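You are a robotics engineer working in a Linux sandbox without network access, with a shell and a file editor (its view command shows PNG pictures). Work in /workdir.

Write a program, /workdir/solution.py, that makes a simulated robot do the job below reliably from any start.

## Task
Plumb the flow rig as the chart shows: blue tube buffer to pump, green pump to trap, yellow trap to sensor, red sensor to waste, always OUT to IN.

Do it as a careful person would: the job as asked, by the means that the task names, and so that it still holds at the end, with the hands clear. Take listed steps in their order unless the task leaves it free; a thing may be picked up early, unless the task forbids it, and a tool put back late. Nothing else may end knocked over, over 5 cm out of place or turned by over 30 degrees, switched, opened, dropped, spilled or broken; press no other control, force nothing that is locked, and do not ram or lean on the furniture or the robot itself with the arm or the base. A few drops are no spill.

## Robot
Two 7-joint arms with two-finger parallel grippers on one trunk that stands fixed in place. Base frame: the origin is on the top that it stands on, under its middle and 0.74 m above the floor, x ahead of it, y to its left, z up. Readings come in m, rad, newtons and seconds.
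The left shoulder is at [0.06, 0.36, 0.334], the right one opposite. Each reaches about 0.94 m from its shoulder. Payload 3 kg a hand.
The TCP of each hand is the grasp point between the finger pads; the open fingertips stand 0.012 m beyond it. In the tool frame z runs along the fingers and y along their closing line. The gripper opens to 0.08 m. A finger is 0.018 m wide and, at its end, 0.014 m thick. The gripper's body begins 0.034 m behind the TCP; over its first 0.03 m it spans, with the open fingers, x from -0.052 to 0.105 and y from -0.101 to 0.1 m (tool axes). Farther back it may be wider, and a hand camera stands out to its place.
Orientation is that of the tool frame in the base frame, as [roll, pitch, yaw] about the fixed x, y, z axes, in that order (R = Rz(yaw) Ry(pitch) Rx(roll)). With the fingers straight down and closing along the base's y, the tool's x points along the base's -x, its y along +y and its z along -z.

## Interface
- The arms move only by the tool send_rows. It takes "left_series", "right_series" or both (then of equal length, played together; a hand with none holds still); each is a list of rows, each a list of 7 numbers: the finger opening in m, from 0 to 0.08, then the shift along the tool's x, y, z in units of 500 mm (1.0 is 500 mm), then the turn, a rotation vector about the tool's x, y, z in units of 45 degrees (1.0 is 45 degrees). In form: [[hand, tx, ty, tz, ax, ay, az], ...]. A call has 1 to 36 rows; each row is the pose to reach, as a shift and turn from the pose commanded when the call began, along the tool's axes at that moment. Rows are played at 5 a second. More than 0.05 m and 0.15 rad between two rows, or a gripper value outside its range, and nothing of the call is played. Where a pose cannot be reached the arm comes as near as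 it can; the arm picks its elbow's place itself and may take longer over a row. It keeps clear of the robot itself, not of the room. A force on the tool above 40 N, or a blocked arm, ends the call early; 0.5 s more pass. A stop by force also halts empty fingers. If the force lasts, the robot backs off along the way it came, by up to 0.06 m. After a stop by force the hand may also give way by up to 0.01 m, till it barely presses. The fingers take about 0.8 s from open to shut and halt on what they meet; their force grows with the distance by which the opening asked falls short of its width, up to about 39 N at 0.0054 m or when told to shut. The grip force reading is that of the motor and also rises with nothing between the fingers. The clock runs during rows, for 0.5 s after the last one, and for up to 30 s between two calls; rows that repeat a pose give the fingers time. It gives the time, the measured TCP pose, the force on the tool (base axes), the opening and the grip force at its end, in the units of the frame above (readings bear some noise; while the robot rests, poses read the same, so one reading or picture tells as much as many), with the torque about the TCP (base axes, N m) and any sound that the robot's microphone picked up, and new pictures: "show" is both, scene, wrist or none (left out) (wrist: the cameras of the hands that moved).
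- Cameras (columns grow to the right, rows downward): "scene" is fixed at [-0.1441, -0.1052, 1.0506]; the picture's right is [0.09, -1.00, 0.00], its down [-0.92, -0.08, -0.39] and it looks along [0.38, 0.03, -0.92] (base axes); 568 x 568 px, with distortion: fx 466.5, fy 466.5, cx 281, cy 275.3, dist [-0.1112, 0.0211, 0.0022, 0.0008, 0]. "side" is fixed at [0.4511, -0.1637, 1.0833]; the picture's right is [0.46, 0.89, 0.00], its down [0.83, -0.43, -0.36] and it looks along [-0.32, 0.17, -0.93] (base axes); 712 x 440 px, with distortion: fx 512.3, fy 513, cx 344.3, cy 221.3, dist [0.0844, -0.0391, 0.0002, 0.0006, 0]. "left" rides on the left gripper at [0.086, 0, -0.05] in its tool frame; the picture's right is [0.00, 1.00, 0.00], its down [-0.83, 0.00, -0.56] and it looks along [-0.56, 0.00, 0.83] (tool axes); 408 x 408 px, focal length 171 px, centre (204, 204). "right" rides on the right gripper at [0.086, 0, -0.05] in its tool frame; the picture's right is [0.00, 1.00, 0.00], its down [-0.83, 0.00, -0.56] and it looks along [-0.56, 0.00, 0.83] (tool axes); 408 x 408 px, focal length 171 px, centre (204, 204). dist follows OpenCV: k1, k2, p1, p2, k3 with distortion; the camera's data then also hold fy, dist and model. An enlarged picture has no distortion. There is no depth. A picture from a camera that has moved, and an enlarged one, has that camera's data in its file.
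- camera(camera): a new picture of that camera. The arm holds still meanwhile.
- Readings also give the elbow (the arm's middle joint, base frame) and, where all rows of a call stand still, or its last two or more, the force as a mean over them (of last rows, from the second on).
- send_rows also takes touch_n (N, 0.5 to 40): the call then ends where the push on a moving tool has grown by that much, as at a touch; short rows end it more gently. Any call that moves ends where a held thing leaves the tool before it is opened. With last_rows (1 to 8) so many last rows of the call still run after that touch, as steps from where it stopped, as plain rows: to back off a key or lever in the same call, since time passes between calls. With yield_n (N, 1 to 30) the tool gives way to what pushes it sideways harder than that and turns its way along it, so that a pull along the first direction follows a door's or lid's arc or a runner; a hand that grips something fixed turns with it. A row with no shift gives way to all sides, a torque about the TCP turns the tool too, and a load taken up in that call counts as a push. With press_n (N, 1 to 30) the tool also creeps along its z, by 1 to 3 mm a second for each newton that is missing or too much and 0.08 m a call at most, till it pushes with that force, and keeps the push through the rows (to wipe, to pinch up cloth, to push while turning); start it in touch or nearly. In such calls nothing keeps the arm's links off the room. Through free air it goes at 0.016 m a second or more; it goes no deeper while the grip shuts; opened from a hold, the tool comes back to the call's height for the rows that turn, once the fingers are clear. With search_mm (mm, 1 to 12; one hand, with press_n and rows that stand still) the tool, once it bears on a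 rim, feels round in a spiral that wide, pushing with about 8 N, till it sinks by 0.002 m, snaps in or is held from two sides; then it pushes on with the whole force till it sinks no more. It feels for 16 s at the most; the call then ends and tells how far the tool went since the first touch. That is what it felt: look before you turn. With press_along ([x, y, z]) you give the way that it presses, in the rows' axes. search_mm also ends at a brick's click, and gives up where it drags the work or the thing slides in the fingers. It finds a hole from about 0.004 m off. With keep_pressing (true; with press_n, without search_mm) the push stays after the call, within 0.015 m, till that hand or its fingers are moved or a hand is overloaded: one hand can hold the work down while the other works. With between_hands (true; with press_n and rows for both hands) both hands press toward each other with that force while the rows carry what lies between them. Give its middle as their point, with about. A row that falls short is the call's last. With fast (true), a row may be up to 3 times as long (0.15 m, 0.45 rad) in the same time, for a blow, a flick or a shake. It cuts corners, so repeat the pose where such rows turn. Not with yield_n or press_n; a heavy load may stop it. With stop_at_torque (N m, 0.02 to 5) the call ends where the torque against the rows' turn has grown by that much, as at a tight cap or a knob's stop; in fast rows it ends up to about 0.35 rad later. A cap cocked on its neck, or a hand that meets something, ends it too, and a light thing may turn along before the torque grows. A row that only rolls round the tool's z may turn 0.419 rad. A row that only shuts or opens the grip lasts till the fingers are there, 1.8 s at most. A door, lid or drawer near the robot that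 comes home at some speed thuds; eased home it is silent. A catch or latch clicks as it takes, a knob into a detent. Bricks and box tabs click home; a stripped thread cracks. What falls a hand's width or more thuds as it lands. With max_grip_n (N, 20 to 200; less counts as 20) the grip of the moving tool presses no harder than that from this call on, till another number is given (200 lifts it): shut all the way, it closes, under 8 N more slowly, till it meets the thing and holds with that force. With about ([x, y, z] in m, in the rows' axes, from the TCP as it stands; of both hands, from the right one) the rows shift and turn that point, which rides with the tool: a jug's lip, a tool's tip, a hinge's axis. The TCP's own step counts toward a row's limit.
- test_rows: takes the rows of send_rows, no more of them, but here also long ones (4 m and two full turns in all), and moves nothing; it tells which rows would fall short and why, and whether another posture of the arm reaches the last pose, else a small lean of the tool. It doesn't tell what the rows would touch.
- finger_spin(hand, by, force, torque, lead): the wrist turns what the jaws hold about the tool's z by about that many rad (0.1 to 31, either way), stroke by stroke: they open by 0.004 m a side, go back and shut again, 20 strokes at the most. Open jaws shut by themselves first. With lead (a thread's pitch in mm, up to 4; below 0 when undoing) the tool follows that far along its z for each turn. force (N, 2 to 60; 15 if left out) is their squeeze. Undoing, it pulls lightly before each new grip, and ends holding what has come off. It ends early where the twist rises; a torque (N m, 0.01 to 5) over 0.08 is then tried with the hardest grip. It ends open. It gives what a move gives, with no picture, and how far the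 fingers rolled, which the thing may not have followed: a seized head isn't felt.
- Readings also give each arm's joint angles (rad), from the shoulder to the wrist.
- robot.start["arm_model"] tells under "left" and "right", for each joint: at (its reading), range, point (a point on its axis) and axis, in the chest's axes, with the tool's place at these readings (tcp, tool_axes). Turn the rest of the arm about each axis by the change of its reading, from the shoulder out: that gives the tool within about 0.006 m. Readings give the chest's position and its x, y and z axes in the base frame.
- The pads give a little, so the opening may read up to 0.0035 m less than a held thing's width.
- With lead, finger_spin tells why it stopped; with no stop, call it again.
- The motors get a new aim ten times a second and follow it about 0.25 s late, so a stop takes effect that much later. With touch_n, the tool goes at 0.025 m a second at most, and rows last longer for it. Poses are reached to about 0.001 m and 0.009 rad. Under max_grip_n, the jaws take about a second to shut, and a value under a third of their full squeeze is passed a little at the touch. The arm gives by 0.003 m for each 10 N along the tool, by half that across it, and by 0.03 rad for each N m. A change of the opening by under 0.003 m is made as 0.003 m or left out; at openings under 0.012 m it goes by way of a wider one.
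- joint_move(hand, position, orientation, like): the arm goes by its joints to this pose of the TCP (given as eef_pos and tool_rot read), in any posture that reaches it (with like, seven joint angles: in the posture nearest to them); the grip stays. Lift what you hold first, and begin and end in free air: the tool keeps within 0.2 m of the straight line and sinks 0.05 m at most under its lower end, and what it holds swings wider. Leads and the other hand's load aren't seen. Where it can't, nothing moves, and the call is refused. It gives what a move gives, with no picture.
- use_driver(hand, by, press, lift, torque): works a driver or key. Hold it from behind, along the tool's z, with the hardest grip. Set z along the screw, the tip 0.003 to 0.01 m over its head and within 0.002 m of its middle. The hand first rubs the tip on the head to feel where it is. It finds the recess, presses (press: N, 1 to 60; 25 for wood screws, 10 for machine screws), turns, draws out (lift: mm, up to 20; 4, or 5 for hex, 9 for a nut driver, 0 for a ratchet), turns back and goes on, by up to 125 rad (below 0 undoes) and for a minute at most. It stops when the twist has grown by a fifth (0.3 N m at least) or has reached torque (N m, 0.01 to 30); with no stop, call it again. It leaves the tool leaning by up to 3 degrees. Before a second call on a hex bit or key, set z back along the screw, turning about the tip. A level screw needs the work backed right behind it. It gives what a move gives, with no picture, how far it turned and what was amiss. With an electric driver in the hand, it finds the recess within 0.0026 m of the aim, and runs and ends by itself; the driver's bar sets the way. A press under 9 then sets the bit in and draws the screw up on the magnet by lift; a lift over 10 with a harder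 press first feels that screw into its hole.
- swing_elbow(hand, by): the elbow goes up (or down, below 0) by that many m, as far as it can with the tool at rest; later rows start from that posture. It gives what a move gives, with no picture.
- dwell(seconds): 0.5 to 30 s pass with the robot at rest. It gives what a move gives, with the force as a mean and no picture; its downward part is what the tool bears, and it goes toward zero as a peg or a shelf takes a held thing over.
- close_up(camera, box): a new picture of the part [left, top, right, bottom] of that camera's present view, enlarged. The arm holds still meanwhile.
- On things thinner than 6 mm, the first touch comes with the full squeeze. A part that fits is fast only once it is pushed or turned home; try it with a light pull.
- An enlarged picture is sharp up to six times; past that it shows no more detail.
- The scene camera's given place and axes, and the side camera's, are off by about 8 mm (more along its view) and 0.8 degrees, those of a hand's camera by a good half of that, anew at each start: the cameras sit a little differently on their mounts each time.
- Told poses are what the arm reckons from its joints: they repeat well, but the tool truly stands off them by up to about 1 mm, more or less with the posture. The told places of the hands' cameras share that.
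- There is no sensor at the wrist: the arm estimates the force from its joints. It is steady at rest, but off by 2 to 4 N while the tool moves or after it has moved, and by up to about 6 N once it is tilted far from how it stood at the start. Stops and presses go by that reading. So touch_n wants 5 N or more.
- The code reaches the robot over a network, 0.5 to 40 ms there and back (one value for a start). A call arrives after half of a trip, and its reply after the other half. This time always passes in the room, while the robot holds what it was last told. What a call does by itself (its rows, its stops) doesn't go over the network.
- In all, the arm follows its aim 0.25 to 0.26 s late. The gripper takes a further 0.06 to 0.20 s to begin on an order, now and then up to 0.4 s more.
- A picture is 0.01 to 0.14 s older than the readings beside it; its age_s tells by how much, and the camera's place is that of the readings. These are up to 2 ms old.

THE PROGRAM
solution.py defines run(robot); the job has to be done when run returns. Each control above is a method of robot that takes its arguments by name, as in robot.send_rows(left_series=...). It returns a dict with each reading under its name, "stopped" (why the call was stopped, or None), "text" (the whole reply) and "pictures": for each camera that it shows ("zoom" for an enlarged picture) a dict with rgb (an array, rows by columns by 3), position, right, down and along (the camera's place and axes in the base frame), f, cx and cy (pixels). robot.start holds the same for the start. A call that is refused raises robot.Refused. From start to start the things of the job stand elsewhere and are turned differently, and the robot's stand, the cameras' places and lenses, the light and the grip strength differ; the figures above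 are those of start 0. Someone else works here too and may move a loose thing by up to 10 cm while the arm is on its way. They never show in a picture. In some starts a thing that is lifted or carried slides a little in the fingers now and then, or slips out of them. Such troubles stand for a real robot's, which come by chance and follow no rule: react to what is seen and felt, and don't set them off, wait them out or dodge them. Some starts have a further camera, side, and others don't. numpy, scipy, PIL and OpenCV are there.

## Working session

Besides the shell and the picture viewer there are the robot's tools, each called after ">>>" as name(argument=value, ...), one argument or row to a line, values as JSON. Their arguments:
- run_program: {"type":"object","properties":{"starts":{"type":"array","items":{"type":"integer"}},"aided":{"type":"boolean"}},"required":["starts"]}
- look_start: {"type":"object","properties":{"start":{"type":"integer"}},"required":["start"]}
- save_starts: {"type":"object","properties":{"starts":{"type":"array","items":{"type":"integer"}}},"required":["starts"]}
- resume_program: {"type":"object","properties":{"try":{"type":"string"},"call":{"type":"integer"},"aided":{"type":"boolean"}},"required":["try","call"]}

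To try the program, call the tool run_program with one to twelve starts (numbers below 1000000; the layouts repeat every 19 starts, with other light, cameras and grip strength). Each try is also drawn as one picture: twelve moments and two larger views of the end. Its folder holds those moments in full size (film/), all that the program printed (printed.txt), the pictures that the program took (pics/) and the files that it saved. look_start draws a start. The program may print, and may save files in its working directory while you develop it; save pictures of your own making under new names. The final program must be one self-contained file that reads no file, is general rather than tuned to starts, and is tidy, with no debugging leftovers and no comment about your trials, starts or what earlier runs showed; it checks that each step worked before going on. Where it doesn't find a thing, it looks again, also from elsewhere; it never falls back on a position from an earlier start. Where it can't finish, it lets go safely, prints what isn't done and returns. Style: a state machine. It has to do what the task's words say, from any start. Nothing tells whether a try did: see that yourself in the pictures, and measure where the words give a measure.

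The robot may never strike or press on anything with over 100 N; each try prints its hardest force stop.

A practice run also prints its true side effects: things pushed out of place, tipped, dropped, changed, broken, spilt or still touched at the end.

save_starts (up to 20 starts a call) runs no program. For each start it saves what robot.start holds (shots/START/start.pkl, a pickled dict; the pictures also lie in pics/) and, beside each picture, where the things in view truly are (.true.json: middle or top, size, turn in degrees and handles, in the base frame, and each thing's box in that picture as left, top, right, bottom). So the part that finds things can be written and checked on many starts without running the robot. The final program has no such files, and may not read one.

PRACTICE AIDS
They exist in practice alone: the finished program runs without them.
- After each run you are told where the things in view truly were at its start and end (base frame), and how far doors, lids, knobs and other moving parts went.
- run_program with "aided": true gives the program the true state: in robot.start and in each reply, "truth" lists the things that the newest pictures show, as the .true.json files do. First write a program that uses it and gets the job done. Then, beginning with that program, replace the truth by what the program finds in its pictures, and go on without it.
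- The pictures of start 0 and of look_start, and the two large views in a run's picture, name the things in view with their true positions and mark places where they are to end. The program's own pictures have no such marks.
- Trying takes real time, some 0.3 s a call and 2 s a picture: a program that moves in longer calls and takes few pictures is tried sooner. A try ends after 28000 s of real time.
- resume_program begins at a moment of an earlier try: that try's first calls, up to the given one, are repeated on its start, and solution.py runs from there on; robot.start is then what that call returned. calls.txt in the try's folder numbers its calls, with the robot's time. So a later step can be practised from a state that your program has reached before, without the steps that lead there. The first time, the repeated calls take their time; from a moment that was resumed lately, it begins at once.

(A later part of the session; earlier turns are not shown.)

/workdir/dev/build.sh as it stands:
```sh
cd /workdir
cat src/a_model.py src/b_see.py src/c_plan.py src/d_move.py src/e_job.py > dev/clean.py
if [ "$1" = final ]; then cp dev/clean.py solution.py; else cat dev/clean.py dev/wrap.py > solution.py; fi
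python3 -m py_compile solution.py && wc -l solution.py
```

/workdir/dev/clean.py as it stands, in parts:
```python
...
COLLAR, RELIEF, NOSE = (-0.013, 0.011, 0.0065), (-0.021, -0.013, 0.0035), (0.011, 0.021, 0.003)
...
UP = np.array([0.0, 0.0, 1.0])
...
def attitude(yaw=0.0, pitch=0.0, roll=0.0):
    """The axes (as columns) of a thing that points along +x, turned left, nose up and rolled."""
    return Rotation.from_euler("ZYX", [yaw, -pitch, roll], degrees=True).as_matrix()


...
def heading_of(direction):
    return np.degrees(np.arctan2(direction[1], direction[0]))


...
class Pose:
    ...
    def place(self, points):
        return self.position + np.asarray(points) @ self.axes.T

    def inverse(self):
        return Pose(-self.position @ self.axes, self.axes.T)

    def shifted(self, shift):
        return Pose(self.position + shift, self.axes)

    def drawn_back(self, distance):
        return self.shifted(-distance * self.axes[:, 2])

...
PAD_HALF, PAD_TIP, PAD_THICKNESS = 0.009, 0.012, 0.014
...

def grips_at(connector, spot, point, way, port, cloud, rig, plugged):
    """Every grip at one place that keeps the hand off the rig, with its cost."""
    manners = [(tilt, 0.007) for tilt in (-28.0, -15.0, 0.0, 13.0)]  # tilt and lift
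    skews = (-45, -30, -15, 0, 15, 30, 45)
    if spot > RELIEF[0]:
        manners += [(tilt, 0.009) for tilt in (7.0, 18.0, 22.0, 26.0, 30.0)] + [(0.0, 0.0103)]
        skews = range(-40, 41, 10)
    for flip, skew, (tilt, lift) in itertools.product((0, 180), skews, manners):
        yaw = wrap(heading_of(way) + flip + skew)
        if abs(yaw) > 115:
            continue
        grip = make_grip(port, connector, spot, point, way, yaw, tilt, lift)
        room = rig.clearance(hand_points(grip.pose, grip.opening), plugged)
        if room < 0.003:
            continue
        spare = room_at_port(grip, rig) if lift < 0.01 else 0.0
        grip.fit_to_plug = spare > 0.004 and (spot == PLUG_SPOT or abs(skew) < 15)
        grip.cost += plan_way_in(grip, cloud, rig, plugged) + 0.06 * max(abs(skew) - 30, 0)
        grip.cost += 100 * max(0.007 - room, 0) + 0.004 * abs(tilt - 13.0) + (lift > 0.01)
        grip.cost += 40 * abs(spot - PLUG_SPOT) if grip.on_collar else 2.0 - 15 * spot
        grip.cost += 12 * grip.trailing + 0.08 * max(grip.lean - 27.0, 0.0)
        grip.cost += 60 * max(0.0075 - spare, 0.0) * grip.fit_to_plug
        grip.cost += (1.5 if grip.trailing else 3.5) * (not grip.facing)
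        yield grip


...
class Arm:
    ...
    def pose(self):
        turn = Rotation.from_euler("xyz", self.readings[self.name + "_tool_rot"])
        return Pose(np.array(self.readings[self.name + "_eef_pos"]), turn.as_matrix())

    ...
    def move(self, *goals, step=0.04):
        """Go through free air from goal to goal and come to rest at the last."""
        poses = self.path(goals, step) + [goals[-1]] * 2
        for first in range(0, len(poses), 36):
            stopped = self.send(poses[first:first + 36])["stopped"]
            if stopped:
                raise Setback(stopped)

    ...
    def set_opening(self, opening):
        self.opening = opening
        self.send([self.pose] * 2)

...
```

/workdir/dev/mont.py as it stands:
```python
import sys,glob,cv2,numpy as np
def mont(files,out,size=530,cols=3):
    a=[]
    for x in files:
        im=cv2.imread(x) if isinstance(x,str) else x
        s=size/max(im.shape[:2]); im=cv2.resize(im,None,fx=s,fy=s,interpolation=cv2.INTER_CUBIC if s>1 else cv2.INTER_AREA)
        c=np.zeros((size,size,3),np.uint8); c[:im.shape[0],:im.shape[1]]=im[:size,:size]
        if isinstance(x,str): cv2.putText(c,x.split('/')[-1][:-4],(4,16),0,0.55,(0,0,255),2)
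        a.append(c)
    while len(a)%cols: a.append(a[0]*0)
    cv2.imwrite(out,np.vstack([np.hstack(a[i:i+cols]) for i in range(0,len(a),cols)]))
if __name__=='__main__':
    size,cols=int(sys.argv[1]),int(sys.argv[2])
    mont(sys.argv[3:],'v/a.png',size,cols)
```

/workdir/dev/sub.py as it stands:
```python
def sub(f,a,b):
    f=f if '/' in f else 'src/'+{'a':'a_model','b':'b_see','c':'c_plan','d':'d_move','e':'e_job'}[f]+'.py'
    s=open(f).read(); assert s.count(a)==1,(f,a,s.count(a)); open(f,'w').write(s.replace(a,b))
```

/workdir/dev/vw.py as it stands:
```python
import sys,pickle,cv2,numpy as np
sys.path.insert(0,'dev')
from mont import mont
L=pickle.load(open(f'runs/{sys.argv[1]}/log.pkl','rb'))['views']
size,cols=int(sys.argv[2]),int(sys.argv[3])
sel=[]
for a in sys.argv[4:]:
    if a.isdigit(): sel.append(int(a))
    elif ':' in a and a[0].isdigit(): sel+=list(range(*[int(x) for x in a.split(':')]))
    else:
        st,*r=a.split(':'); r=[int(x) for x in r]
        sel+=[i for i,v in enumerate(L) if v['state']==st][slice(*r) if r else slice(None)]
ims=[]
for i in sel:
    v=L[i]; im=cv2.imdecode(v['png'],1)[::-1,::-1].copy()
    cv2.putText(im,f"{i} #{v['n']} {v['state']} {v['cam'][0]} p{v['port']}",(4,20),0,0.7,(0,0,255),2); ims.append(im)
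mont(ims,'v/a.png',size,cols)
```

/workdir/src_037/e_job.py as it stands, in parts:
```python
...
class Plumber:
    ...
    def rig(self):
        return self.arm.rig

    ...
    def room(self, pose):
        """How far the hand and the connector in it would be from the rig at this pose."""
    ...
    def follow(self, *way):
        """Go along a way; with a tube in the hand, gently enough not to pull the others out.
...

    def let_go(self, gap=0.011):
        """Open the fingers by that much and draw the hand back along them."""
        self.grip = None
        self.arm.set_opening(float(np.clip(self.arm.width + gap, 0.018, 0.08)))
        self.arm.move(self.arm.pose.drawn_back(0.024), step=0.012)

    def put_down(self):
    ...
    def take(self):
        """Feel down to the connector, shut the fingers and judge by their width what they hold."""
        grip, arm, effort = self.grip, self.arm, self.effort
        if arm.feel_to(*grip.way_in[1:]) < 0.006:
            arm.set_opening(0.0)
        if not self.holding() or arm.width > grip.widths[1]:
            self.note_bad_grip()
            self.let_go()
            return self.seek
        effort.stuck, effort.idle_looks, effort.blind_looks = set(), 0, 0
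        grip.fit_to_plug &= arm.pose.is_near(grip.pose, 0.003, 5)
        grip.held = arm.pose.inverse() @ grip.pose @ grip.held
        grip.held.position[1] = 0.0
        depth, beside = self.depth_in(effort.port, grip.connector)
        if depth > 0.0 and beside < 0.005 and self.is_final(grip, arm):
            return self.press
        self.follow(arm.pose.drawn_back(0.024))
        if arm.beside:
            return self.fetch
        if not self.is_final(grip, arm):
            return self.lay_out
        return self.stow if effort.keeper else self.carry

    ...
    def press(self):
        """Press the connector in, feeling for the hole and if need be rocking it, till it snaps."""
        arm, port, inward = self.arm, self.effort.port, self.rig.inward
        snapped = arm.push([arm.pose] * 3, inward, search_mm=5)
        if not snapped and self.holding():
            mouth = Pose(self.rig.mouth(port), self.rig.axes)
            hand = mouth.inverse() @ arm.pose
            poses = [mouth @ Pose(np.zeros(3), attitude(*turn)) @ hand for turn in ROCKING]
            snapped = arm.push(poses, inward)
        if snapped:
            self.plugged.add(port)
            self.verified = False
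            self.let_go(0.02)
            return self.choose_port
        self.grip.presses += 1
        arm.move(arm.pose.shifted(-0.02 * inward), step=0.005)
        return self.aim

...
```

View /workdir/v/a.png

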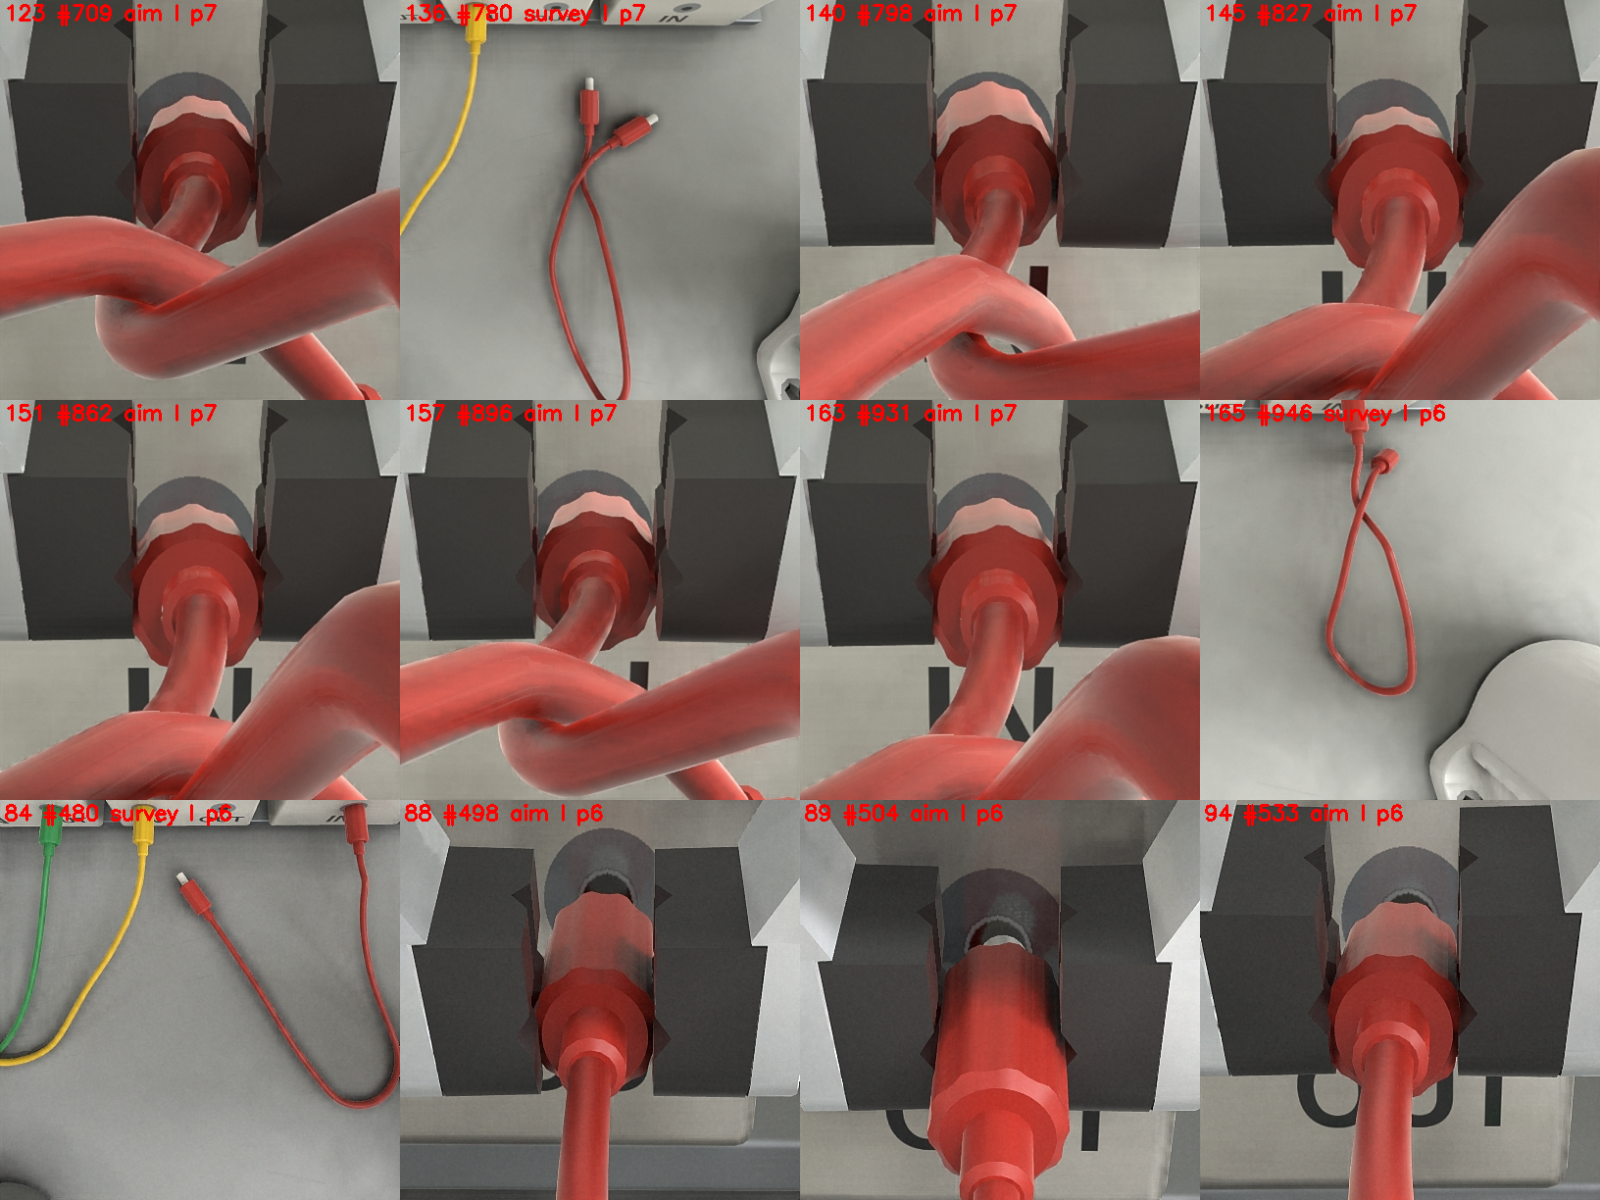

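```bash
cd /workdir && cp -r src src_038 && cat dev/sub.py && python3 - <<'E'
exec(open('dev/sub.py').read())
sub('e','''    def let_go(self, gap=0.011):
        """Open the fingers by that much and draw the hand back along them."""
        self.grip = None
        self.arm.set_opening(float(np.clip(self.arm.width + gap, 0.018, 0.08)))
        self.arm.move(self.arm.pose.drawn_back(0.024), step=0.012)
''','''    def let_go(self, gap=0.011, retreat=0.0):
        """Open the fingers by gap, retreat from the panel, and draw the hand back along them."""
        self.grip = None
        self.arm.set_opening(float(np.clip(self.arm.width + gap, 0.018, 0.08)))
        clear = self.arm.pose.shifted(-retreat * self.rig.inward)
        self.arm.move(clear, clear.drawn_back(0.024), step=0.012)

    def leave_port(self):
        """A push leaves the arm aiming into the panel, so the hand first has to back away."""
        self.let_go(0.02, 0.008)
''')
s=open('src/e_job.py').read()
s=s.replace("self.let_go(0.02)\n","self.leave_port()\n")
open('src/e_job.py','w').write(s)
sub('c','''def grips_at(''','''def way_out(grip, hand, clouds):
    """The level shift that draws the front of a gripped connector from under the other tubes."""
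    held = hand @ grip.held
    frame = Pose(held.position, attitude(heading_of(held.axes[:, 0])))
    cloud = np.concatenate([cloud for colour, cloud in clouds.items() if colour != grip.port.colour])
    along, side, height = frame.inverse().place(cloud[:, :3]).T
    over = (along > grip.spot - PAD_HALF) & (np.abs(side) < 0.01) & (height > 0.004)
    free = NOSE[1] + 0.008
    return (along[over].min(initial=free) - free) * frame.axes[:, 0] * grip.on_collar


def grips_at(''')
sub('e','''        self.follow(arm.pose.drawn_back(0.024))
        if arm.beside:''','''        out = arm.pose.shifted(way_out(grip, arm.pose, self.clouds) + 0.002 * UP)
        out = out if self.room(out) > 0.003 else arm.pose
        self.follow(out, out.drawn_back(0.024))
        if arm.beside:''')
E
sh dev/build.sh; awk 'length>100' dev/clean.py; grep -n "leave_port" src/e_job.py
```

```text
def sub(f,a,b):
    f=f if '/' in f else 'src/'+{'a':'a_model','b':'b_see','c':'c_plan','d':'d_move','e':'e_job'}[f]+'.py'
    s=open(f).read(); assert s.count(a)==1,(f,a,s.count(a)); open(f,'w').write(s.replace(a,b))
1969 solution.py
    cloud = np.concatenate([cloud for colour, cloud in clouds.items() if colour != grip.port.colour])
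235:    def leave_port(self):
749:            self.leave_port()
813:        self.leave_port()
821:            self.leave_port()
```

```bash
cd /workdir && python3 - <<'E'
exec(open('dev/sub.py').read())
sub('c','''    cloud = np.concatenate([cloud for colour, cloud in clouds.items() if colour != grip.port.colour])
    along, side, height = frame.inverse().place(cloud[:, :3]).T
''','''    others = [cloud[:, :3] for colour, cloud in clouds.items() if colour != grip.port.colour]
    along, side, height = frame.inverse().place(np.concatenate(others)).T
''')
E
sh dev/build.sh; awk 'length>100' dev/clean.py
```

```text
1969 solution.py
```

>>> run_program(
  starts=[68,87,106,22,41,37,56,4,24,6,21,16],
  aided=true,
)

```text
start 68: the program ran to its end; ended at 1250 s after 869 calls; force stops 0; side effects: none; picture: runs/042_start68/film.png
truly, at the start (base frame, m): yellow tube middle [0.096, 0.152, 0.005]; yellow connector middle [0.165, 0.233, 0.007], turned -54.0 degrees; yellow connector middle [0.194, 0.194, 0.007], turned -53.0 degrees; red tube middle [0.105, 0.141, 0.005]; red connector middle [0.204, 0.102, 0.007], turned -126.0 degrees; red connector middle [0.174, 0.059, 0.007], turned -125.0 degrees; blue tube middle [0.058, -0.087, 0.004]; blue connector middle [0.14, -0.018, 0.007], turned -63.0 degrees; blue connector middle [0.162, -0.063, 0.007], turned -63.0 degrees; green tube middle [0.14, -0.117, 0.003]; green connector middle [0.246, -0.13, 0.007], turned -110.0 degrees; green connector middle [0.229, -0.177, 0.007], turned -110.0 degrees; plumbing chart middle [0.508, -0.004, 0.133], turned -91.0 degrees
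truly, at the end (base frame, m): yellow tube middle [0.192, 0.019, 0.036]; yellow connector middle [0.269, 0.086, 0.047], turned 90.0 degrees; yellow connector middle [0.269, -0.086, 0.047], turned 90.0 degrees; red tube middle [0.175, -0.164, 0.031]; red connector middle [0.269, -0.224, 0.047], turned 90.0 degrees; red connector middle [0.269, -0.138, 0.047], turned 90.0 degrees; blue tube middle [0.18, 0.126, 0.026]; blue connector middle [0.269, 0.224, 0.047], turned -90.0 degrees; blue connector middle [0.269, 0.026, 0.047], turned -90.0 degrees; green tube middle [0.18, 0.043, 0.028]; green connector middle [0.269, 0.138, 0.047], turned -89.0 degrees; green connector middle [0.269, -0.026, 0.047], turned -90.0 degrees
lay_out: the tube is caught
lay_out: the tube is caught
All four tubes are plugged in.
0:svtLvtP 1:svtP 2:svtPRI 3:svtLsvtP 4:svtSsvtFPULsvtLvtPULsvtP 5:svtLsvtL!ssvtL!ssvtP 6:svtPI 7:svsvsvssvsvsvsvsvsvsvtFLsvtsvtLsvtP

start 87: the program ran to its end; ended at 801 s after 590 calls; force stops 0; side effects: none; picture: runs/042_start87/film.png
truly, at the start (base frame, m): yellow tube middle [0.096, 0.152, 0.005]; yellow connector middle [0.165, 0.233, 0.007], turned -54.0 degrees; yellow connector middle [0.194, 0.194, 0.007], turned -53.0 degrees; red tube middle [0.105, 0.141, 0.005]; red connector middle [0.204, 0.102, 0.007], turned -126.0 degrees; red connector middle [0.174, 0.059, 0.007], turned -125.0 degrees; blue tube middle [0.058, -0.087, 0.004]; blue connector middle [0.14, -0.018, 0.007], turned -63.0 degrees; blue connector middle [0.162, -0.063, 0.007], turned -63.0 degrees; green tube middle [0.14, -0.117, 0.003]; green connector middle [0.246, -0.13, 0.007], turned -110.0 degrees; green connector middle [0.229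, -0.177, 0.007], turned -110.0 degrees; plumbing chart middle [0.508, -0.004, 0.133], turned -91.0 degrees
truly, at the end (base frame, m): yellow tube middle [0.177, -0.001, 0.027]; yellow connector middle [0.269, 0.086, 0.047], turned -90.0 degrees; yellow connector middle [0.269, -0.086, 0.047], turned -90.0 degrees; red tube middle [0.171, -0.178, 0.025]; red connector middle [0.269, -0.224, 0.047], turned 90.0 degrees; red connector middle [0.269, -0.138, 0.047], turned 90.0 degrees; blue tube middle [0.18, 0.125, 0.026]; blue connector middle [0.268, 0.224, 0.048], turned -89.0 degrees; blue connector middle [0.269, 0.026, 0.047], turned -90.0 degrees; green tube middle [0.175, 0.056, 0.025]; green connector middle [0.269, 0.138, 0.047], turned -90.0 degrees; green connector middle [0.269, -0.026, 0.047], turned -90.0 degrees
All four tubes are plugged in.
0:svtLvtP 1:svtP 2:svtP 3:svtLsvtP 4:svtSsvtFP 5:svtP 6:svtLsvtPI 7:svsvsvssvsvsvsvsvsvsvtFLsvtP

start 106: the program ran to its end; ended at 827 s after 616 calls; force stops 0; side effects: none; picture: runs/042_start106/film.png
truly, at the start (base frame, m): yellow tube middle [0.096, 0.152, 0.005]; yellow connector middle [0.165, 0.233, 0.007], turned -54.0 degrees; yellow connector middle [0.194, 0.194, 0.007], turned -53.0 degrees; red tube middle [0.105, 0.141, 0.005]; red connector middle [0.204, 0.102, 0.007], turned -126.0 degrees; red connector middle [0.174, 0.059, 0.007], turned -125.0 degrees; blue tube middle [0.058, -0.087, 0.004]; blue connector middle [0.14, -0.018, 0.007], turned -63.0 degrees; blue connector middle [0.162, -0.063, 0.007], turned -63.0 degrees; green tube middle [0.14, -0.117, 0.003]; green connector middle [0.246, -0.13, 0.007], turned -110.0 degrees; green connector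 middle [0.229, -0.177, 0.007], turned -110.0 degrees; plumbing chart middle [0.508, -0.004, 0.133], turned -91.0 degrees
truly, at the end (base frame, m): yellow tube middle [0.182, -0.004, 0.022]; yellow connector middle [0.269, 0.086, 0.047], turned -90.0 degrees; yellow connector middle [0.269, -0.086, 0.046], turned -88.0 degrees; red tube middle [0.17, -0.179, 0.026]; red connector middle [0.269, -0.224, 0.047], turned 90.0 degrees; red connector middle [0.269, -0.138, 0.047], turned 90.0 degrees; blue tube middle [0.18, 0.125, 0.024]; blue connector middle [0.269, 0.224, 0.047], turned -90.0 degrees; blue connector middle [0.269, 0.026, 0.047], turned -90.0 degrees; green tube middle [0.175, 0.056, 0.026]; green connector middle [0.269, 0.138, 0.047], turned -90.0 degrees; green connector middle [0.269, -0.026, 0.047], turned -90.0 degrees
All four tubes are plugged in.
0:svtLvtP 1:svtP 2:svtP 3:svtLsvtP 4:svtSsvtFP 5:svtPRI 6:svtPI 7:svsvsvssvsvsvsvsvsvsvtFLsvtLsvtP

start 22: the program ran to its end; ended at 626 s after 445 calls; force stops 0; side effects: none; picture: runs/042_start22/film.png
truly, at the start (base frame, m): yellow tube middle [0.054, 0.146, 0.005]; yellow connector middle [0.151, 0.167, 0.007], turned -99.0 degrees; yellow connector middle [0.164, 0.122, 0.007], turned -92.0 degrees; red tube middle [0.124, 0.156, 0.003]; red connector middle [0.218, 0.208, 0.007], turned -74.0 degrees; red connector middle [0.23, 0.159, 0.007], turned -75.0 degrees; blue tube middle [0.139, -0.094, 0.003]; blue connector middle [0.225, -0.03, 0.007], turned -67.0 degrees; blue connector middle [0.244, -0.076, 0.007], turned -67.0 degrees; green tube middle [0.085, -0.156, 0.004]; green connector middle [0.17, -0.092, 0.007], turned -67.0 degrees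; green connector middle [0.19, -0.138, 0.007], turned -66.0 degrees; plumbing chart middle [0.511, 0.031, 0.133], turned -93.0 degrees
truly, at the end (base frame, m): yellow tube middle [0.176, 0.053, 0.026]; yellow connector middle [0.269, 0.136, 0.047], turned -90.0 degrees; yellow connector middle [0.269, -0.036, 0.047], turned -90.0 degrees; red tube middle [0.172, -0.134, 0.021]; red connector middle [0.269, -0.088, 0.047], turned -91.0 degrees; red connector middle [0.269, -0.174, 0.047], turned -90.0 degrees; blue tube middle [0.18, 0.173, 0.024]; blue connector middle [0.269, 0.273, 0.047], turned -88.0 degrees; blue connector middle [0.269, 0.076, 0.047], turned -90.0 degrees; green tube middle [0.175, 0.106, 0.025]; green connector middle [0.269, 0.188, 0.047], turned -90.0 degrees; green connector middle [0.269, 0.024, 0.047], turned -90.0 degrees
All four tubes are plugged in.
0:svtP 1:svtP 2:svtP 3:svtP 4:svtSsvtFP 5:svtP 6:svtPI 7:svtSsvtFP

start 41: the program ran to its end; ended at 649 s after 472 calls; force stops 0; side effects: none; picture: runs/042_start41/film.png
truly, at the start (base frame, m): yellow tube middle [0.054, 0.146, 0.005]; yellow connector middle [0.151, 0.167, 0.007], turned -99.0 degrees; yellow connector middle [0.164, 0.122, 0.007], turned -92.0 degrees; red tube middle [0.124, 0.156, 0.003]; red connector middle [0.218, 0.208, 0.007], turned -74.0 degrees; red connector middle [0.23, 0.159, 0.007], turned -75.0 degrees; blue tube middle [0.139, -0.094, 0.003]; blue connector middle [0.225, -0.03, 0.007], turned -67.0 degrees; blue connector middle [0.244, -0.076, 0.007], turned -67.0 degrees; green tube middle [0.085, -0.156, 0.004]; green connector middle [0.17, -0.092, 0.007], turned -67.0 degrees; green connector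 middle [0.19, -0.138, 0.007], turned -66.0 degrees; plumbing chart middle [0.511, 0.031, 0.133], turned -93.0 degrees
truly, at the end (base frame, m): yellow tube middle [0.176, 0.053, 0.026]; yellow connector middle [0.269, 0.136, 0.047], turned -90.0 degrees; yellow connector middle [0.269, -0.036, 0.047], turned -90.0 degrees; red tube middle [0.171, -0.135, 0.022]; red connector middle [0.269, -0.088, 0.047], turned -90.0 degrees; red connector middle [0.269, -0.174, 0.047], turned -90.0 degrees; blue tube middle [0.18, 0.174, 0.024]; blue connector middle [0.268, 0.273, 0.047], turned -87.0 degrees; blue connector middle [0.269, 0.076, 0.047], turned -90.0 degrees; green tube middle [0.175, 0.106, 0.025]; green connector middle [0.269, 0.188, 0.047], turned -90.0 degrees; green connector middle [0.269, 0.024, 0.047], turned -90.0 degrees
All four tubes are plugged in.
0:svtP 1:svtP 2:svtP 3:svtLvtP 4:svtSsvtFP 5:svtP 6:svtPI 7:svtSsvtFP

start 37: the program ran to its end; ended at 1184 s after 780 calls; force stops 0; side effects: none; picture: runs/042_start37/film.png
truly, at the start (base frame, m): yellow tube middle [0.019, 0.139, 0.003]; yellow connector middle [0.117, 0.181, 0.007], turned -80.0 degrees; yellow connector middle [0.125, 0.132, 0.007], turned -80.0 degrees; red tube middle [0.145, 0.04, 0.003]; red connector middle [0.222, 0.113, 0.007], turned -60.0 degrees; red connector middle [0.247, 0.07, 0.007], turned -60.0 degrees; blue tube middle [0.076, -0.116, 0.004]; blue connector middle [0.146, -0.036, 0.006], turned -55.0 degrees; blue connector middle [0.175, -0.077, 0.007], turned -55.0 degrees; green tube middle [0.107, -0.163, 0.004]; green connector middle [0.207, -0.201, 0.007], turned -124.0 degrees; green connector middle [0.179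, -0.242, 0.007], turned -124.0 degrees; plumbing chart middle [0.517, -0.01, 0.133], turned -93.0 degrees
truly, at the end (base frame, m): yellow tube middle [0.176, 0.004, 0.025]; yellow connector middle [0.269, 0.086, 0.047], turned -89.0 degrees; yellow connector middle [0.269, -0.086, 0.047], turned -91.0 degrees; red tube middle [0.171, -0.184, 0.023]; red connector middle [0.269, -0.138, 0.047], turned -90.0 degrees; red connector middle [0.269, -0.224, 0.047], turned -90.0 degrees; blue tube middle [0.18, 0.124, 0.023]; blue connector middle [0.269, 0.224, 0.047], turned -90.0 degrees; blue connector middle [0.269, 0.026, 0.047], turned -91.0 degrees; green tube middle [0.193, 0.059, 0.029]; green connector middle [0.269, -0.026, 0.047], turned -90.0 degrees; green connector middle [0.269, 0.138, 0.047], turned -89.0 degrees
All four tubes are plugged in.
0:svtLvtP 1:svtP 2:svtLvtP 3:svtLsvtLsvtLsvtLsvtLsvtLsvtLsvtLsvtLsvtLsvtLsvtP 4:svtSsvtFP 5:svtP 6:svtPI 7:svtSsvtFP

start 56: the program ran to its end; ended at 725 s after 511 calls; force stops 0; side effects: none; picture: runs/042_start56/film.png
truly, at the start (base frame, m): yellow tube middle [0.019, 0.139, 0.003]; yellow connector middle [0.117, 0.181, 0.007], turned -80.0 degrees; yellow connector middle [0.125, 0.132, 0.007], turned -80.0 degrees; red tube middle [0.145, 0.04, 0.003]; red connector middle [0.222, 0.113, 0.007], turned -60.0 degrees; red connector middle [0.247, 0.07, 0.007], turned -60.0 degrees; blue tube middle [0.076, -0.116, 0.004]; blue connector middle [0.146, -0.036, 0.006], turned -55.0 degrees; blue connector middle [0.175, -0.077, 0.007], turned -55.0 degrees; green tube middle [0.107, -0.163, 0.004]; green connector middle [0.207, -0.201, 0.007], turned -124.0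 degrees; green connector middle [0.179, -0.242, 0.007], turned -124.0 degrees; plumbing chart middle [0.517, -0.01, 0.133], turned -93.0 degrees
truly, at the end (base frame, m): yellow tube middle [0.176, 0.004, 0.025]; yellow connector middle [0.269, 0.086, 0.047], turned -90.0 degrees; yellow connector middle [0.269, -0.086, 0.047], turned -90.0 degrees; red tube middle [0.171, -0.183, 0.022]; red connector middle [0.269, -0.138, 0.047], turned -91.0 degrees; red connector middle [0.269, -0.224, 0.047], turned -90.0 degrees; blue tube middle [0.18, 0.118, 0.025]; blue connector middle [0.269, 0.224, 0.047], turned -90.0 degrees; blue connector middle [0.269, 0.026, 0.047], turned -91.0 degrees; green tube middle [0.184, 0.066, 0.039]; green connector middle [0.269, 0.138, 0.047], turned 90.0 degrees; green connector middle [0.269, -0.026, 0.047], turned 90.0 degrees
All four tubes are plugged in.
0:svtLvtP 1:svtP 2:svsvtP 3:svtLsvtP 4:svtSsvtFP 5:svtP 6:svtLsvtPI 7:svtSsvtFP

start 4: the program ran to its end; ended at 933 s after 671 calls; force stops 0; side effects: none; picture: runs/042_start4/film.png
truly, at the start (base frame, m): yellow tube middle [0.156, 0.175, 0.003]; yellow connector middle [0.259, 0.204, 0.007], turned -88.0 degrees; yellow connector middle [0.261, 0.154, 0.007], turned -88.0 degrees; red tube middle [0.122, -0.02, 0.003]; red connector middle [0.193, 0.059, 0.007], turned -55.0 degrees; red connector middle [0.221, 0.018, 0.007], turned -55.0 degrees; blue tube middle [0.071, -0.113, 0.003]; blue connector middle [0.17, -0.073, 0.007], turned -81.0 degrees; blue connector middle [0.177, -0.122, 0.007], turned -81.0 degrees; green tube middle [0.066, -0.188, 0.003]; green connector middle [0.17, -0.166, 0.007], turned -92.0 degrees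; green connector middle [0.169, -0.216, 0.007], turned -92.0 degrees; plumbing chart middle [0.52, 0.038, 0.133], turned -90.0 degrees
truly, at the end (base frame, m): yellow tube middle [0.176, 0.001, 0.026]; yellow connector middle [0.269, 0.086, 0.047], turned -90.0 degrees; yellow connector middle [0.269, -0.086, 0.047], turned -90.0 degrees; red tube middle [0.171, -0.175, 0.034]; red connector middle [0.269, -0.224, 0.047], turned 89.0 degrees; red connector middle [0.269, -0.138, 0.047], turned 90.0 degrees; blue tube middle [0.181, 0.126, 0.024]; blue connector middle [0.269, 0.224, 0.047], turned -90.0 degrees; blue connector middle [0.269, 0.026, 0.047], turned -90.0 degrees; green tube middle [0.175, 0.056, 0.025]; green connector middle [0.269, 0.138, 0.047], turned -90.0 degrees; green connector middle [0.269, -0.026, 0.047], turned -89.0 degrees
fetch: stopped (left hand): the held thing left the tool; the commanded pose is now the measured one
All four tubes are plugged in.
0:svtLvtP 1:svtP 2:svtP 3:svtLsvtP 4:svtSsvtFP 5:svtP 6:svtsvtLsvtPI 7:svtSsvtF!svtLsvtLsvtLsvtP

start 24: the program ran to its end; ended at 1500 s after 1554 calls; force stops 0; side effects: none; picture: runs/042_start24/film.png
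truly, at the start (base frame, m): yellow tube middle [0.088, 0.118, 0.004]; yellow connector middle [0.179, 0.173, 0.007], turned -73.0 degrees; yellow connector middle [0.195, 0.126, 0.007], turned -73.0 degrees; red tube middle [0.162, 0.117, 0.003]; red connector middle [0.242, 0.188, 0.007], turned -62.0 degrees; red connector middle [0.265, 0.143, 0.007], turned -62.0 degrees; blue tube middle [0.111, -0.078, 0.003]; blue connector middle [0.216, -0.059, 0.007], turned -94.0 degrees; blue connector middle [0.213, -0.109, 0.007], turned -94.0 degrees; green tube middle [0.058, -0.185, 0.003]; green connector middle [0.145, -0.123, 0.007], turned -68.0 degrees; green connector middle [0.164, -0.169, 0.007], turned -68.0 degrees; plumbing chart middle [0.532, -0.051, 0.133], turned -91.0 degrees
truly, at the end (base frame, m): yellow tube middle [0.376, -0.418, 0.004]; yellow connector middle [0.412, -0.512, 0.009], turned -178.0 degrees; yellow connector middle [0.354, -0.529, 0.007], turned -180.0 degrees; red tube middle [0.171, -0.185, 0.022]; red connector middle [0.269, -0.138, 0.047], turned -90.0 degrees; red connector middle [0.269, -0.224, 0.047], turned -90.0 degrees; blue tube middle [0.18, 0.125, 0.025]; blue connector middle [0.269, 0.224, 0.047], turned -90.0 degrees; blue connector middle [0.269, 0.026, 0.047], turned -90.0 degrees; green tube middle [0.175, 0.056, 0.025]; green connector middle [0.269, 0.138, 0.047], turned -90.0 degrees; green connector middle [0.269, -0.026, 0.047], turned -90.0 degrees
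Not done: yellow tube in TRAP OUT; yellow tube in SENSOR IN
0:svtP 1:svtP 2:svtP 3:svtLsvtP 4:svtSsvsvsvsvsvsvsvsvsvsvsvsvsvsvsvsvsvsvsvsvsvsvsvsvssvsvsvsvsvsvsvsvsvsvsvsvsvsvsvsvsvsvsvsvsvsvsvsvs 5:svsvsvsvsvsvsvsvsvsvsvsvsvsvsvsvsvsvsvsvsvsvsvsvssvsvsvsvsvsvsvsvsvsvsvsvsvsvsvsvsvsvsvsvsvsvsvsvsI 6:svtP 7:svsvtLsvtSsvtFP

start 6: the program ran to its end; ended at 904 s after 605 calls; force stops 3, the hardest at 48 N; side effects: none; picture: runs/042_start6/film.png
truly, at the start (base frame, m): yellow tube middle [0.084, 0.117, 0.004]; yellow connector middle [0.157, 0.195, 0.007], turned -57.0 degrees; yellow connector middle [0.185, 0.154, 0.007], turned -59.0 degrees; red tube middle [0.101, 0.074, 0.004]; red connector middle [0.216, 0.074, 0.007], turned -99.0 degrees; red connector middle [0.187, 0.024, 0.007], turned -99.0 degrees; blue tube middle [0.076, -0.106, 0.003]; blue connector middle [0.179, -0.079, 0.007], turned -89.0 degrees; blue connector middle [0.18, -0.129, 0.007], turned -89.0 degrees; green tube middle [0.146, -0.151, 0.003]; green connector middle [0.255, -0.138, 0.007], turned -124.0 degrees; green connector middle [0.228, -0.179, 0.007], turned -124.0 degrees; plumbing chart middle [0.519, 0.09, 0.133], turned -94.0 degrees
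truly, at the end (base frame, m): yellow tube middle [0.177, 0.006, 0.024]; yellow connector middle [0.269, 0.086, 0.047], turned -90.0 degrees; yellow connector middle [0.269, -0.086, 0.047], turned -90.0 degrees; red tube middle [0.171, -0.185, 0.032]; red connector middle [0.269, -0.224, 0.047], turned 90.0 degrees; red connector middle [0.269, -0.138, 0.047], turned 90.0 degrees; blue tube middle [0.18, 0.125, 0.024]; blue connector middle [0.269, 0.224, 0.047], turned -90.0 degrees; blue connector middle [0.268, 0.026, 0.047], turned -90.0 degrees; green tube middle [0.183, 0.034, 0.025]; green connector middle [0.269, 0.138, 0.047], turned -90.0 degrees; green connector middle [0.269, -0.026, 0.047], turned -90.0 degrees
stow: stopped (left hand): the force on the tool passed its limit at 48 N (the readings are from after the stop); the commanded pose is now the measured one
carry: stopped in row 8 (right hand): the held thing left the tool; the commanded pose is now the measured one
All four tubes are plugged in.
0:svt!svtP 1:svtP 2:svtLsvtLsvtP 3:svtLsvtP 4:svtSsvtFP 5:svtP 6:svtLsvtLsvtPI 7:svtS!svtSsvtFP

start 21: the program ran to its end; ended at 728 s after 484 calls; force stops 1, the hardest at 40 N; side effects: none; picture: runs/042_start21/film.png
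truly, at the start (base frame, m): yellow tube middle [0.024, 0.2, 0.003]; yellow connector middle [0.131, 0.192, 0.007], turned -108.0 degrees; yellow connector middle [0.115, 0.145, 0.007], turned -108.0 degrees; red tube middle [0.125, 0.006, 0.005]; red connector middle [0.214, 0.067, 0.007], turned -71.0 degrees; red connector middle [0.231, 0.014, 0.007], turned -70.0 degrees; blue tube middle [0.137, 0.01, 0.004]; blue connector middle [0.238, -0.027, 0.006], turned -124.0 degrees; blue connector middle [0.209, -0.068, 0.006], turned -123.0 degrees; green tube middle [0.059, -0.181, 0.003]; green connector middle [0.162, -0.155, 0.007], turned -90.0 degrees; green connector middle [0.163, -0.205, 0.007], turned -90.0 degrees; plumbing chart middle [0.522, -0.006, 0.133], turned -88.0 degrees
truly, at the end (base frame, m): yellow tube middle [0.176, 0.003, 0.025]; yellow connector middle [0.269, 0.086, 0.047], turned -90.0 degrees; yellow connector middle [0.269, -0.086, 0.047], turned -90.0 degrees; red tube middle [0.172, -0.184, 0.021]; red connector middle [0.269, -0.138, 0.047], turned -90.0 degrees; red connector middle [0.269, -0.224, 0.047], turned -90.0 degrees; blue tube middle [0.18, 0.125, 0.024]; blue connector middle [0.269, 0.224, 0.047], turned -90.0 degrees; blue connector middle [0.269, 0.026, 0.047], turned -90.0 degrees; green tube middle [0.175, 0.056, 0.025]; green connector middle [0.269, 0.138, 0.047], turned -90.0 degrees; green connector middle [0.269, -0.026, 0.047], turned -90.0 degrees
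All four tubes are plugged in.
0:svtLsvtP 1:svtP 2:svtP 3:svtLsvtP 4:svtSsvtFP 5:svtP 6:svtLsvtPI 7:svtSsvtFP

start 16: the program ran to its end; ended at 744 s after 528 calls; force stops 0; side effects: none; picture: runs/042_start16/film.png
truly, at the start (base frame, m): yellow tube middle [0.077, 0.197, 0.004]; yellow connector middle [0.174, 0.243, 0.007], turned -77.0 degrees; yellow connector middle [0.181, 0.2, 0.007], turned -75.0 degrees; red tube middle [0.144, 0.163, 0.003]; red connector middle [0.25, 0.175, 0.007], turned -96.0 degrees; red connector middle [0.244, 0.126, 0.007], turned -97.0 degrees; blue tube middle [0.117, 0.069, 0.003]; blue connector middle [0.223, 0.057, 0.007], turned -110.0 degrees; blue connector middle [0.206, 0.01, 0.007], turned -110.0 degrees; green tube middle [0.137, -0.192, 0.003]; green connector middle [0.243, -0.196, 0.007], turned -106.0 degrees; green connector middle [0.23, -0.244, 0.007], turned -106.0 degrees; plumbing chart middle [0.517, 0.011, 0.133], turned -86.0 degrees
truly, at the end (base frame, m): yellow tube middle [0.177, 0.005, 0.024]; yellow connector middle [0.269, 0.086, 0.047], turned -90.0 degrees; yellow connector middle [0.269, -0.086, 0.047], turned -90.0 degrees; red tube middle [0.172, -0.181, 0.022]; red connector middle [0.269, -0.138, 0.047], turned -91.0 degrees; red connector middle [0.269, -0.224, 0.047], turned -90.0 degrees; blue tube middle [0.18, 0.125, 0.024]; blue connector middle [0.269, 0.224, 0.047], turned -90.0 degrees; blue connector middle [0.269, 0.026, 0.047], turned -90.0 degrees; green tube middle [0.175, 0.056, 0.025]; green connector middle [0.269, 0.138, 0.047], turned -90.0 degrees; green connector middle [0.269, -0.026, 0.047], turned -90.0 degrees
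stow: stopped in row 6 (left hand): the held thing left the tool; the commanded pose is now the measured one
All four tubes are plugged in.
0:svtP 1:svtP 2:svtP 3:svtLsvtP 4:svtSsvtFP 5:svtP 6:svtLsvtPI 7:svtS!svtSsvtFP
```

```bash
cd /workdir; python3 dev/sum.py 042_start24 0 420 | cut -c1-220; for s in 4 6 16; do python3 dev/sum.py 042_start$s | grep -E '!' | cut -c1-260; done; python3 dev/vw.py 042_start24 400 4 10 11 14 15 16 seek:8:9 60:66
```

```text
#40 y:TRAPO r v11 c(181,173,6 h17 p0 q93) c(196,126,6 h17 p0 q92) G(y7 t-0 s-11 $1.5) w11.6 STOW
#74 r:WASTI l v16 c(242,187,6 h28 p0 q91) c(265,143,6 h27 p0 q91)
#90 r:WASTI r v20 c(243,187,6 h27 p0 q92) c(266,143,6 h28 p0 q91) G(y8 t30 s-16 $2.9) w11.9 L(204,-0,26 y-0 t20)->221,-0
#122 r:WASTI l v25 c(221,0,6 h-10 p0 q93) G(y-10 t13 s-7 $0.0) w11.6 STOW
#160 b:BUFFO r v30 c(217,-60,6 h-4 p0 q94) c(213,-110,6 h-4 p0 q93) G(y-14 t26 s-7 $0.6 plug) w11.6 aim34 P <snap@182>
#191 b:PUMPI r v36 c(205,74,6 h-46 p0 q91) G(y-36 t13 s-7 $0.4 plug) touch w11.9 aim40 P <snap@215>
#228 g:TRAPI l v42 c(145,-124,6 h22 p0 q94) c(164,-170,6 h22 p0 q94) G(y22 t-0 s-7 $1.7) w11.9 L(198,-29,14 y0 t0)->205,-30
#260 g:TRAPI r v47 c(205,-30,6 h1 p0 q94) G(y1 t13 s-7 $0.0 plug) w11.6 aim51 P <snap@284>
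#290 g:PUMPO r v53 c(176,-66,6 h-67 p0 q92) G(y-57 t13 s-7 $0.9 plug) w11.9 aim57 P <snap@314>
#327 y:TRAPO r v59
#336 y:TRAPO r v62
#345 y:TRAPO r v65
#361 y:TRAPO r v69
#373 y:TRAPO r v73
#385 y:TRAPO r v77
#401 y:TRAPO l v81
#410 y:TRAPO l v84
#419 y:TRAPO l
#380 r:WASTI l v66 c(335,519,6 h101 p0 q94) c(416,510,10 h93 p-21 q94) G(y93 t7 s-7 $0.1 plug) w11.7 FETCH <thud, thud@403> !stopped (left hand): the held th [RECOVER]
#74 r:WASTI l v16 c(232,68,6 h-53 p0 q92) c(191,56,8 h-97 p7 q90) G(y-23 t13 s-11 $1.2) touch w11.8 STOW !stopped (left hand): the force o [RECOVER]
#141 b:BUFFO r v26 c(180,-79,6 h1 p0 q92) c(180,-129,6 h2 p0 q92) G(y-9 t22 s-11 $1.4 plug) touch w11.8 !the held thing left the tool; th [RECOVER]
#116 r:WASTI l v16 c(250,175,6 h-5 p0 q94) c(244,126,6 h-7 p0 q94) G(y13 t18 s-7 $1.9) w11.5 STOW !the held thing left the tool; th [RECOVER]
```

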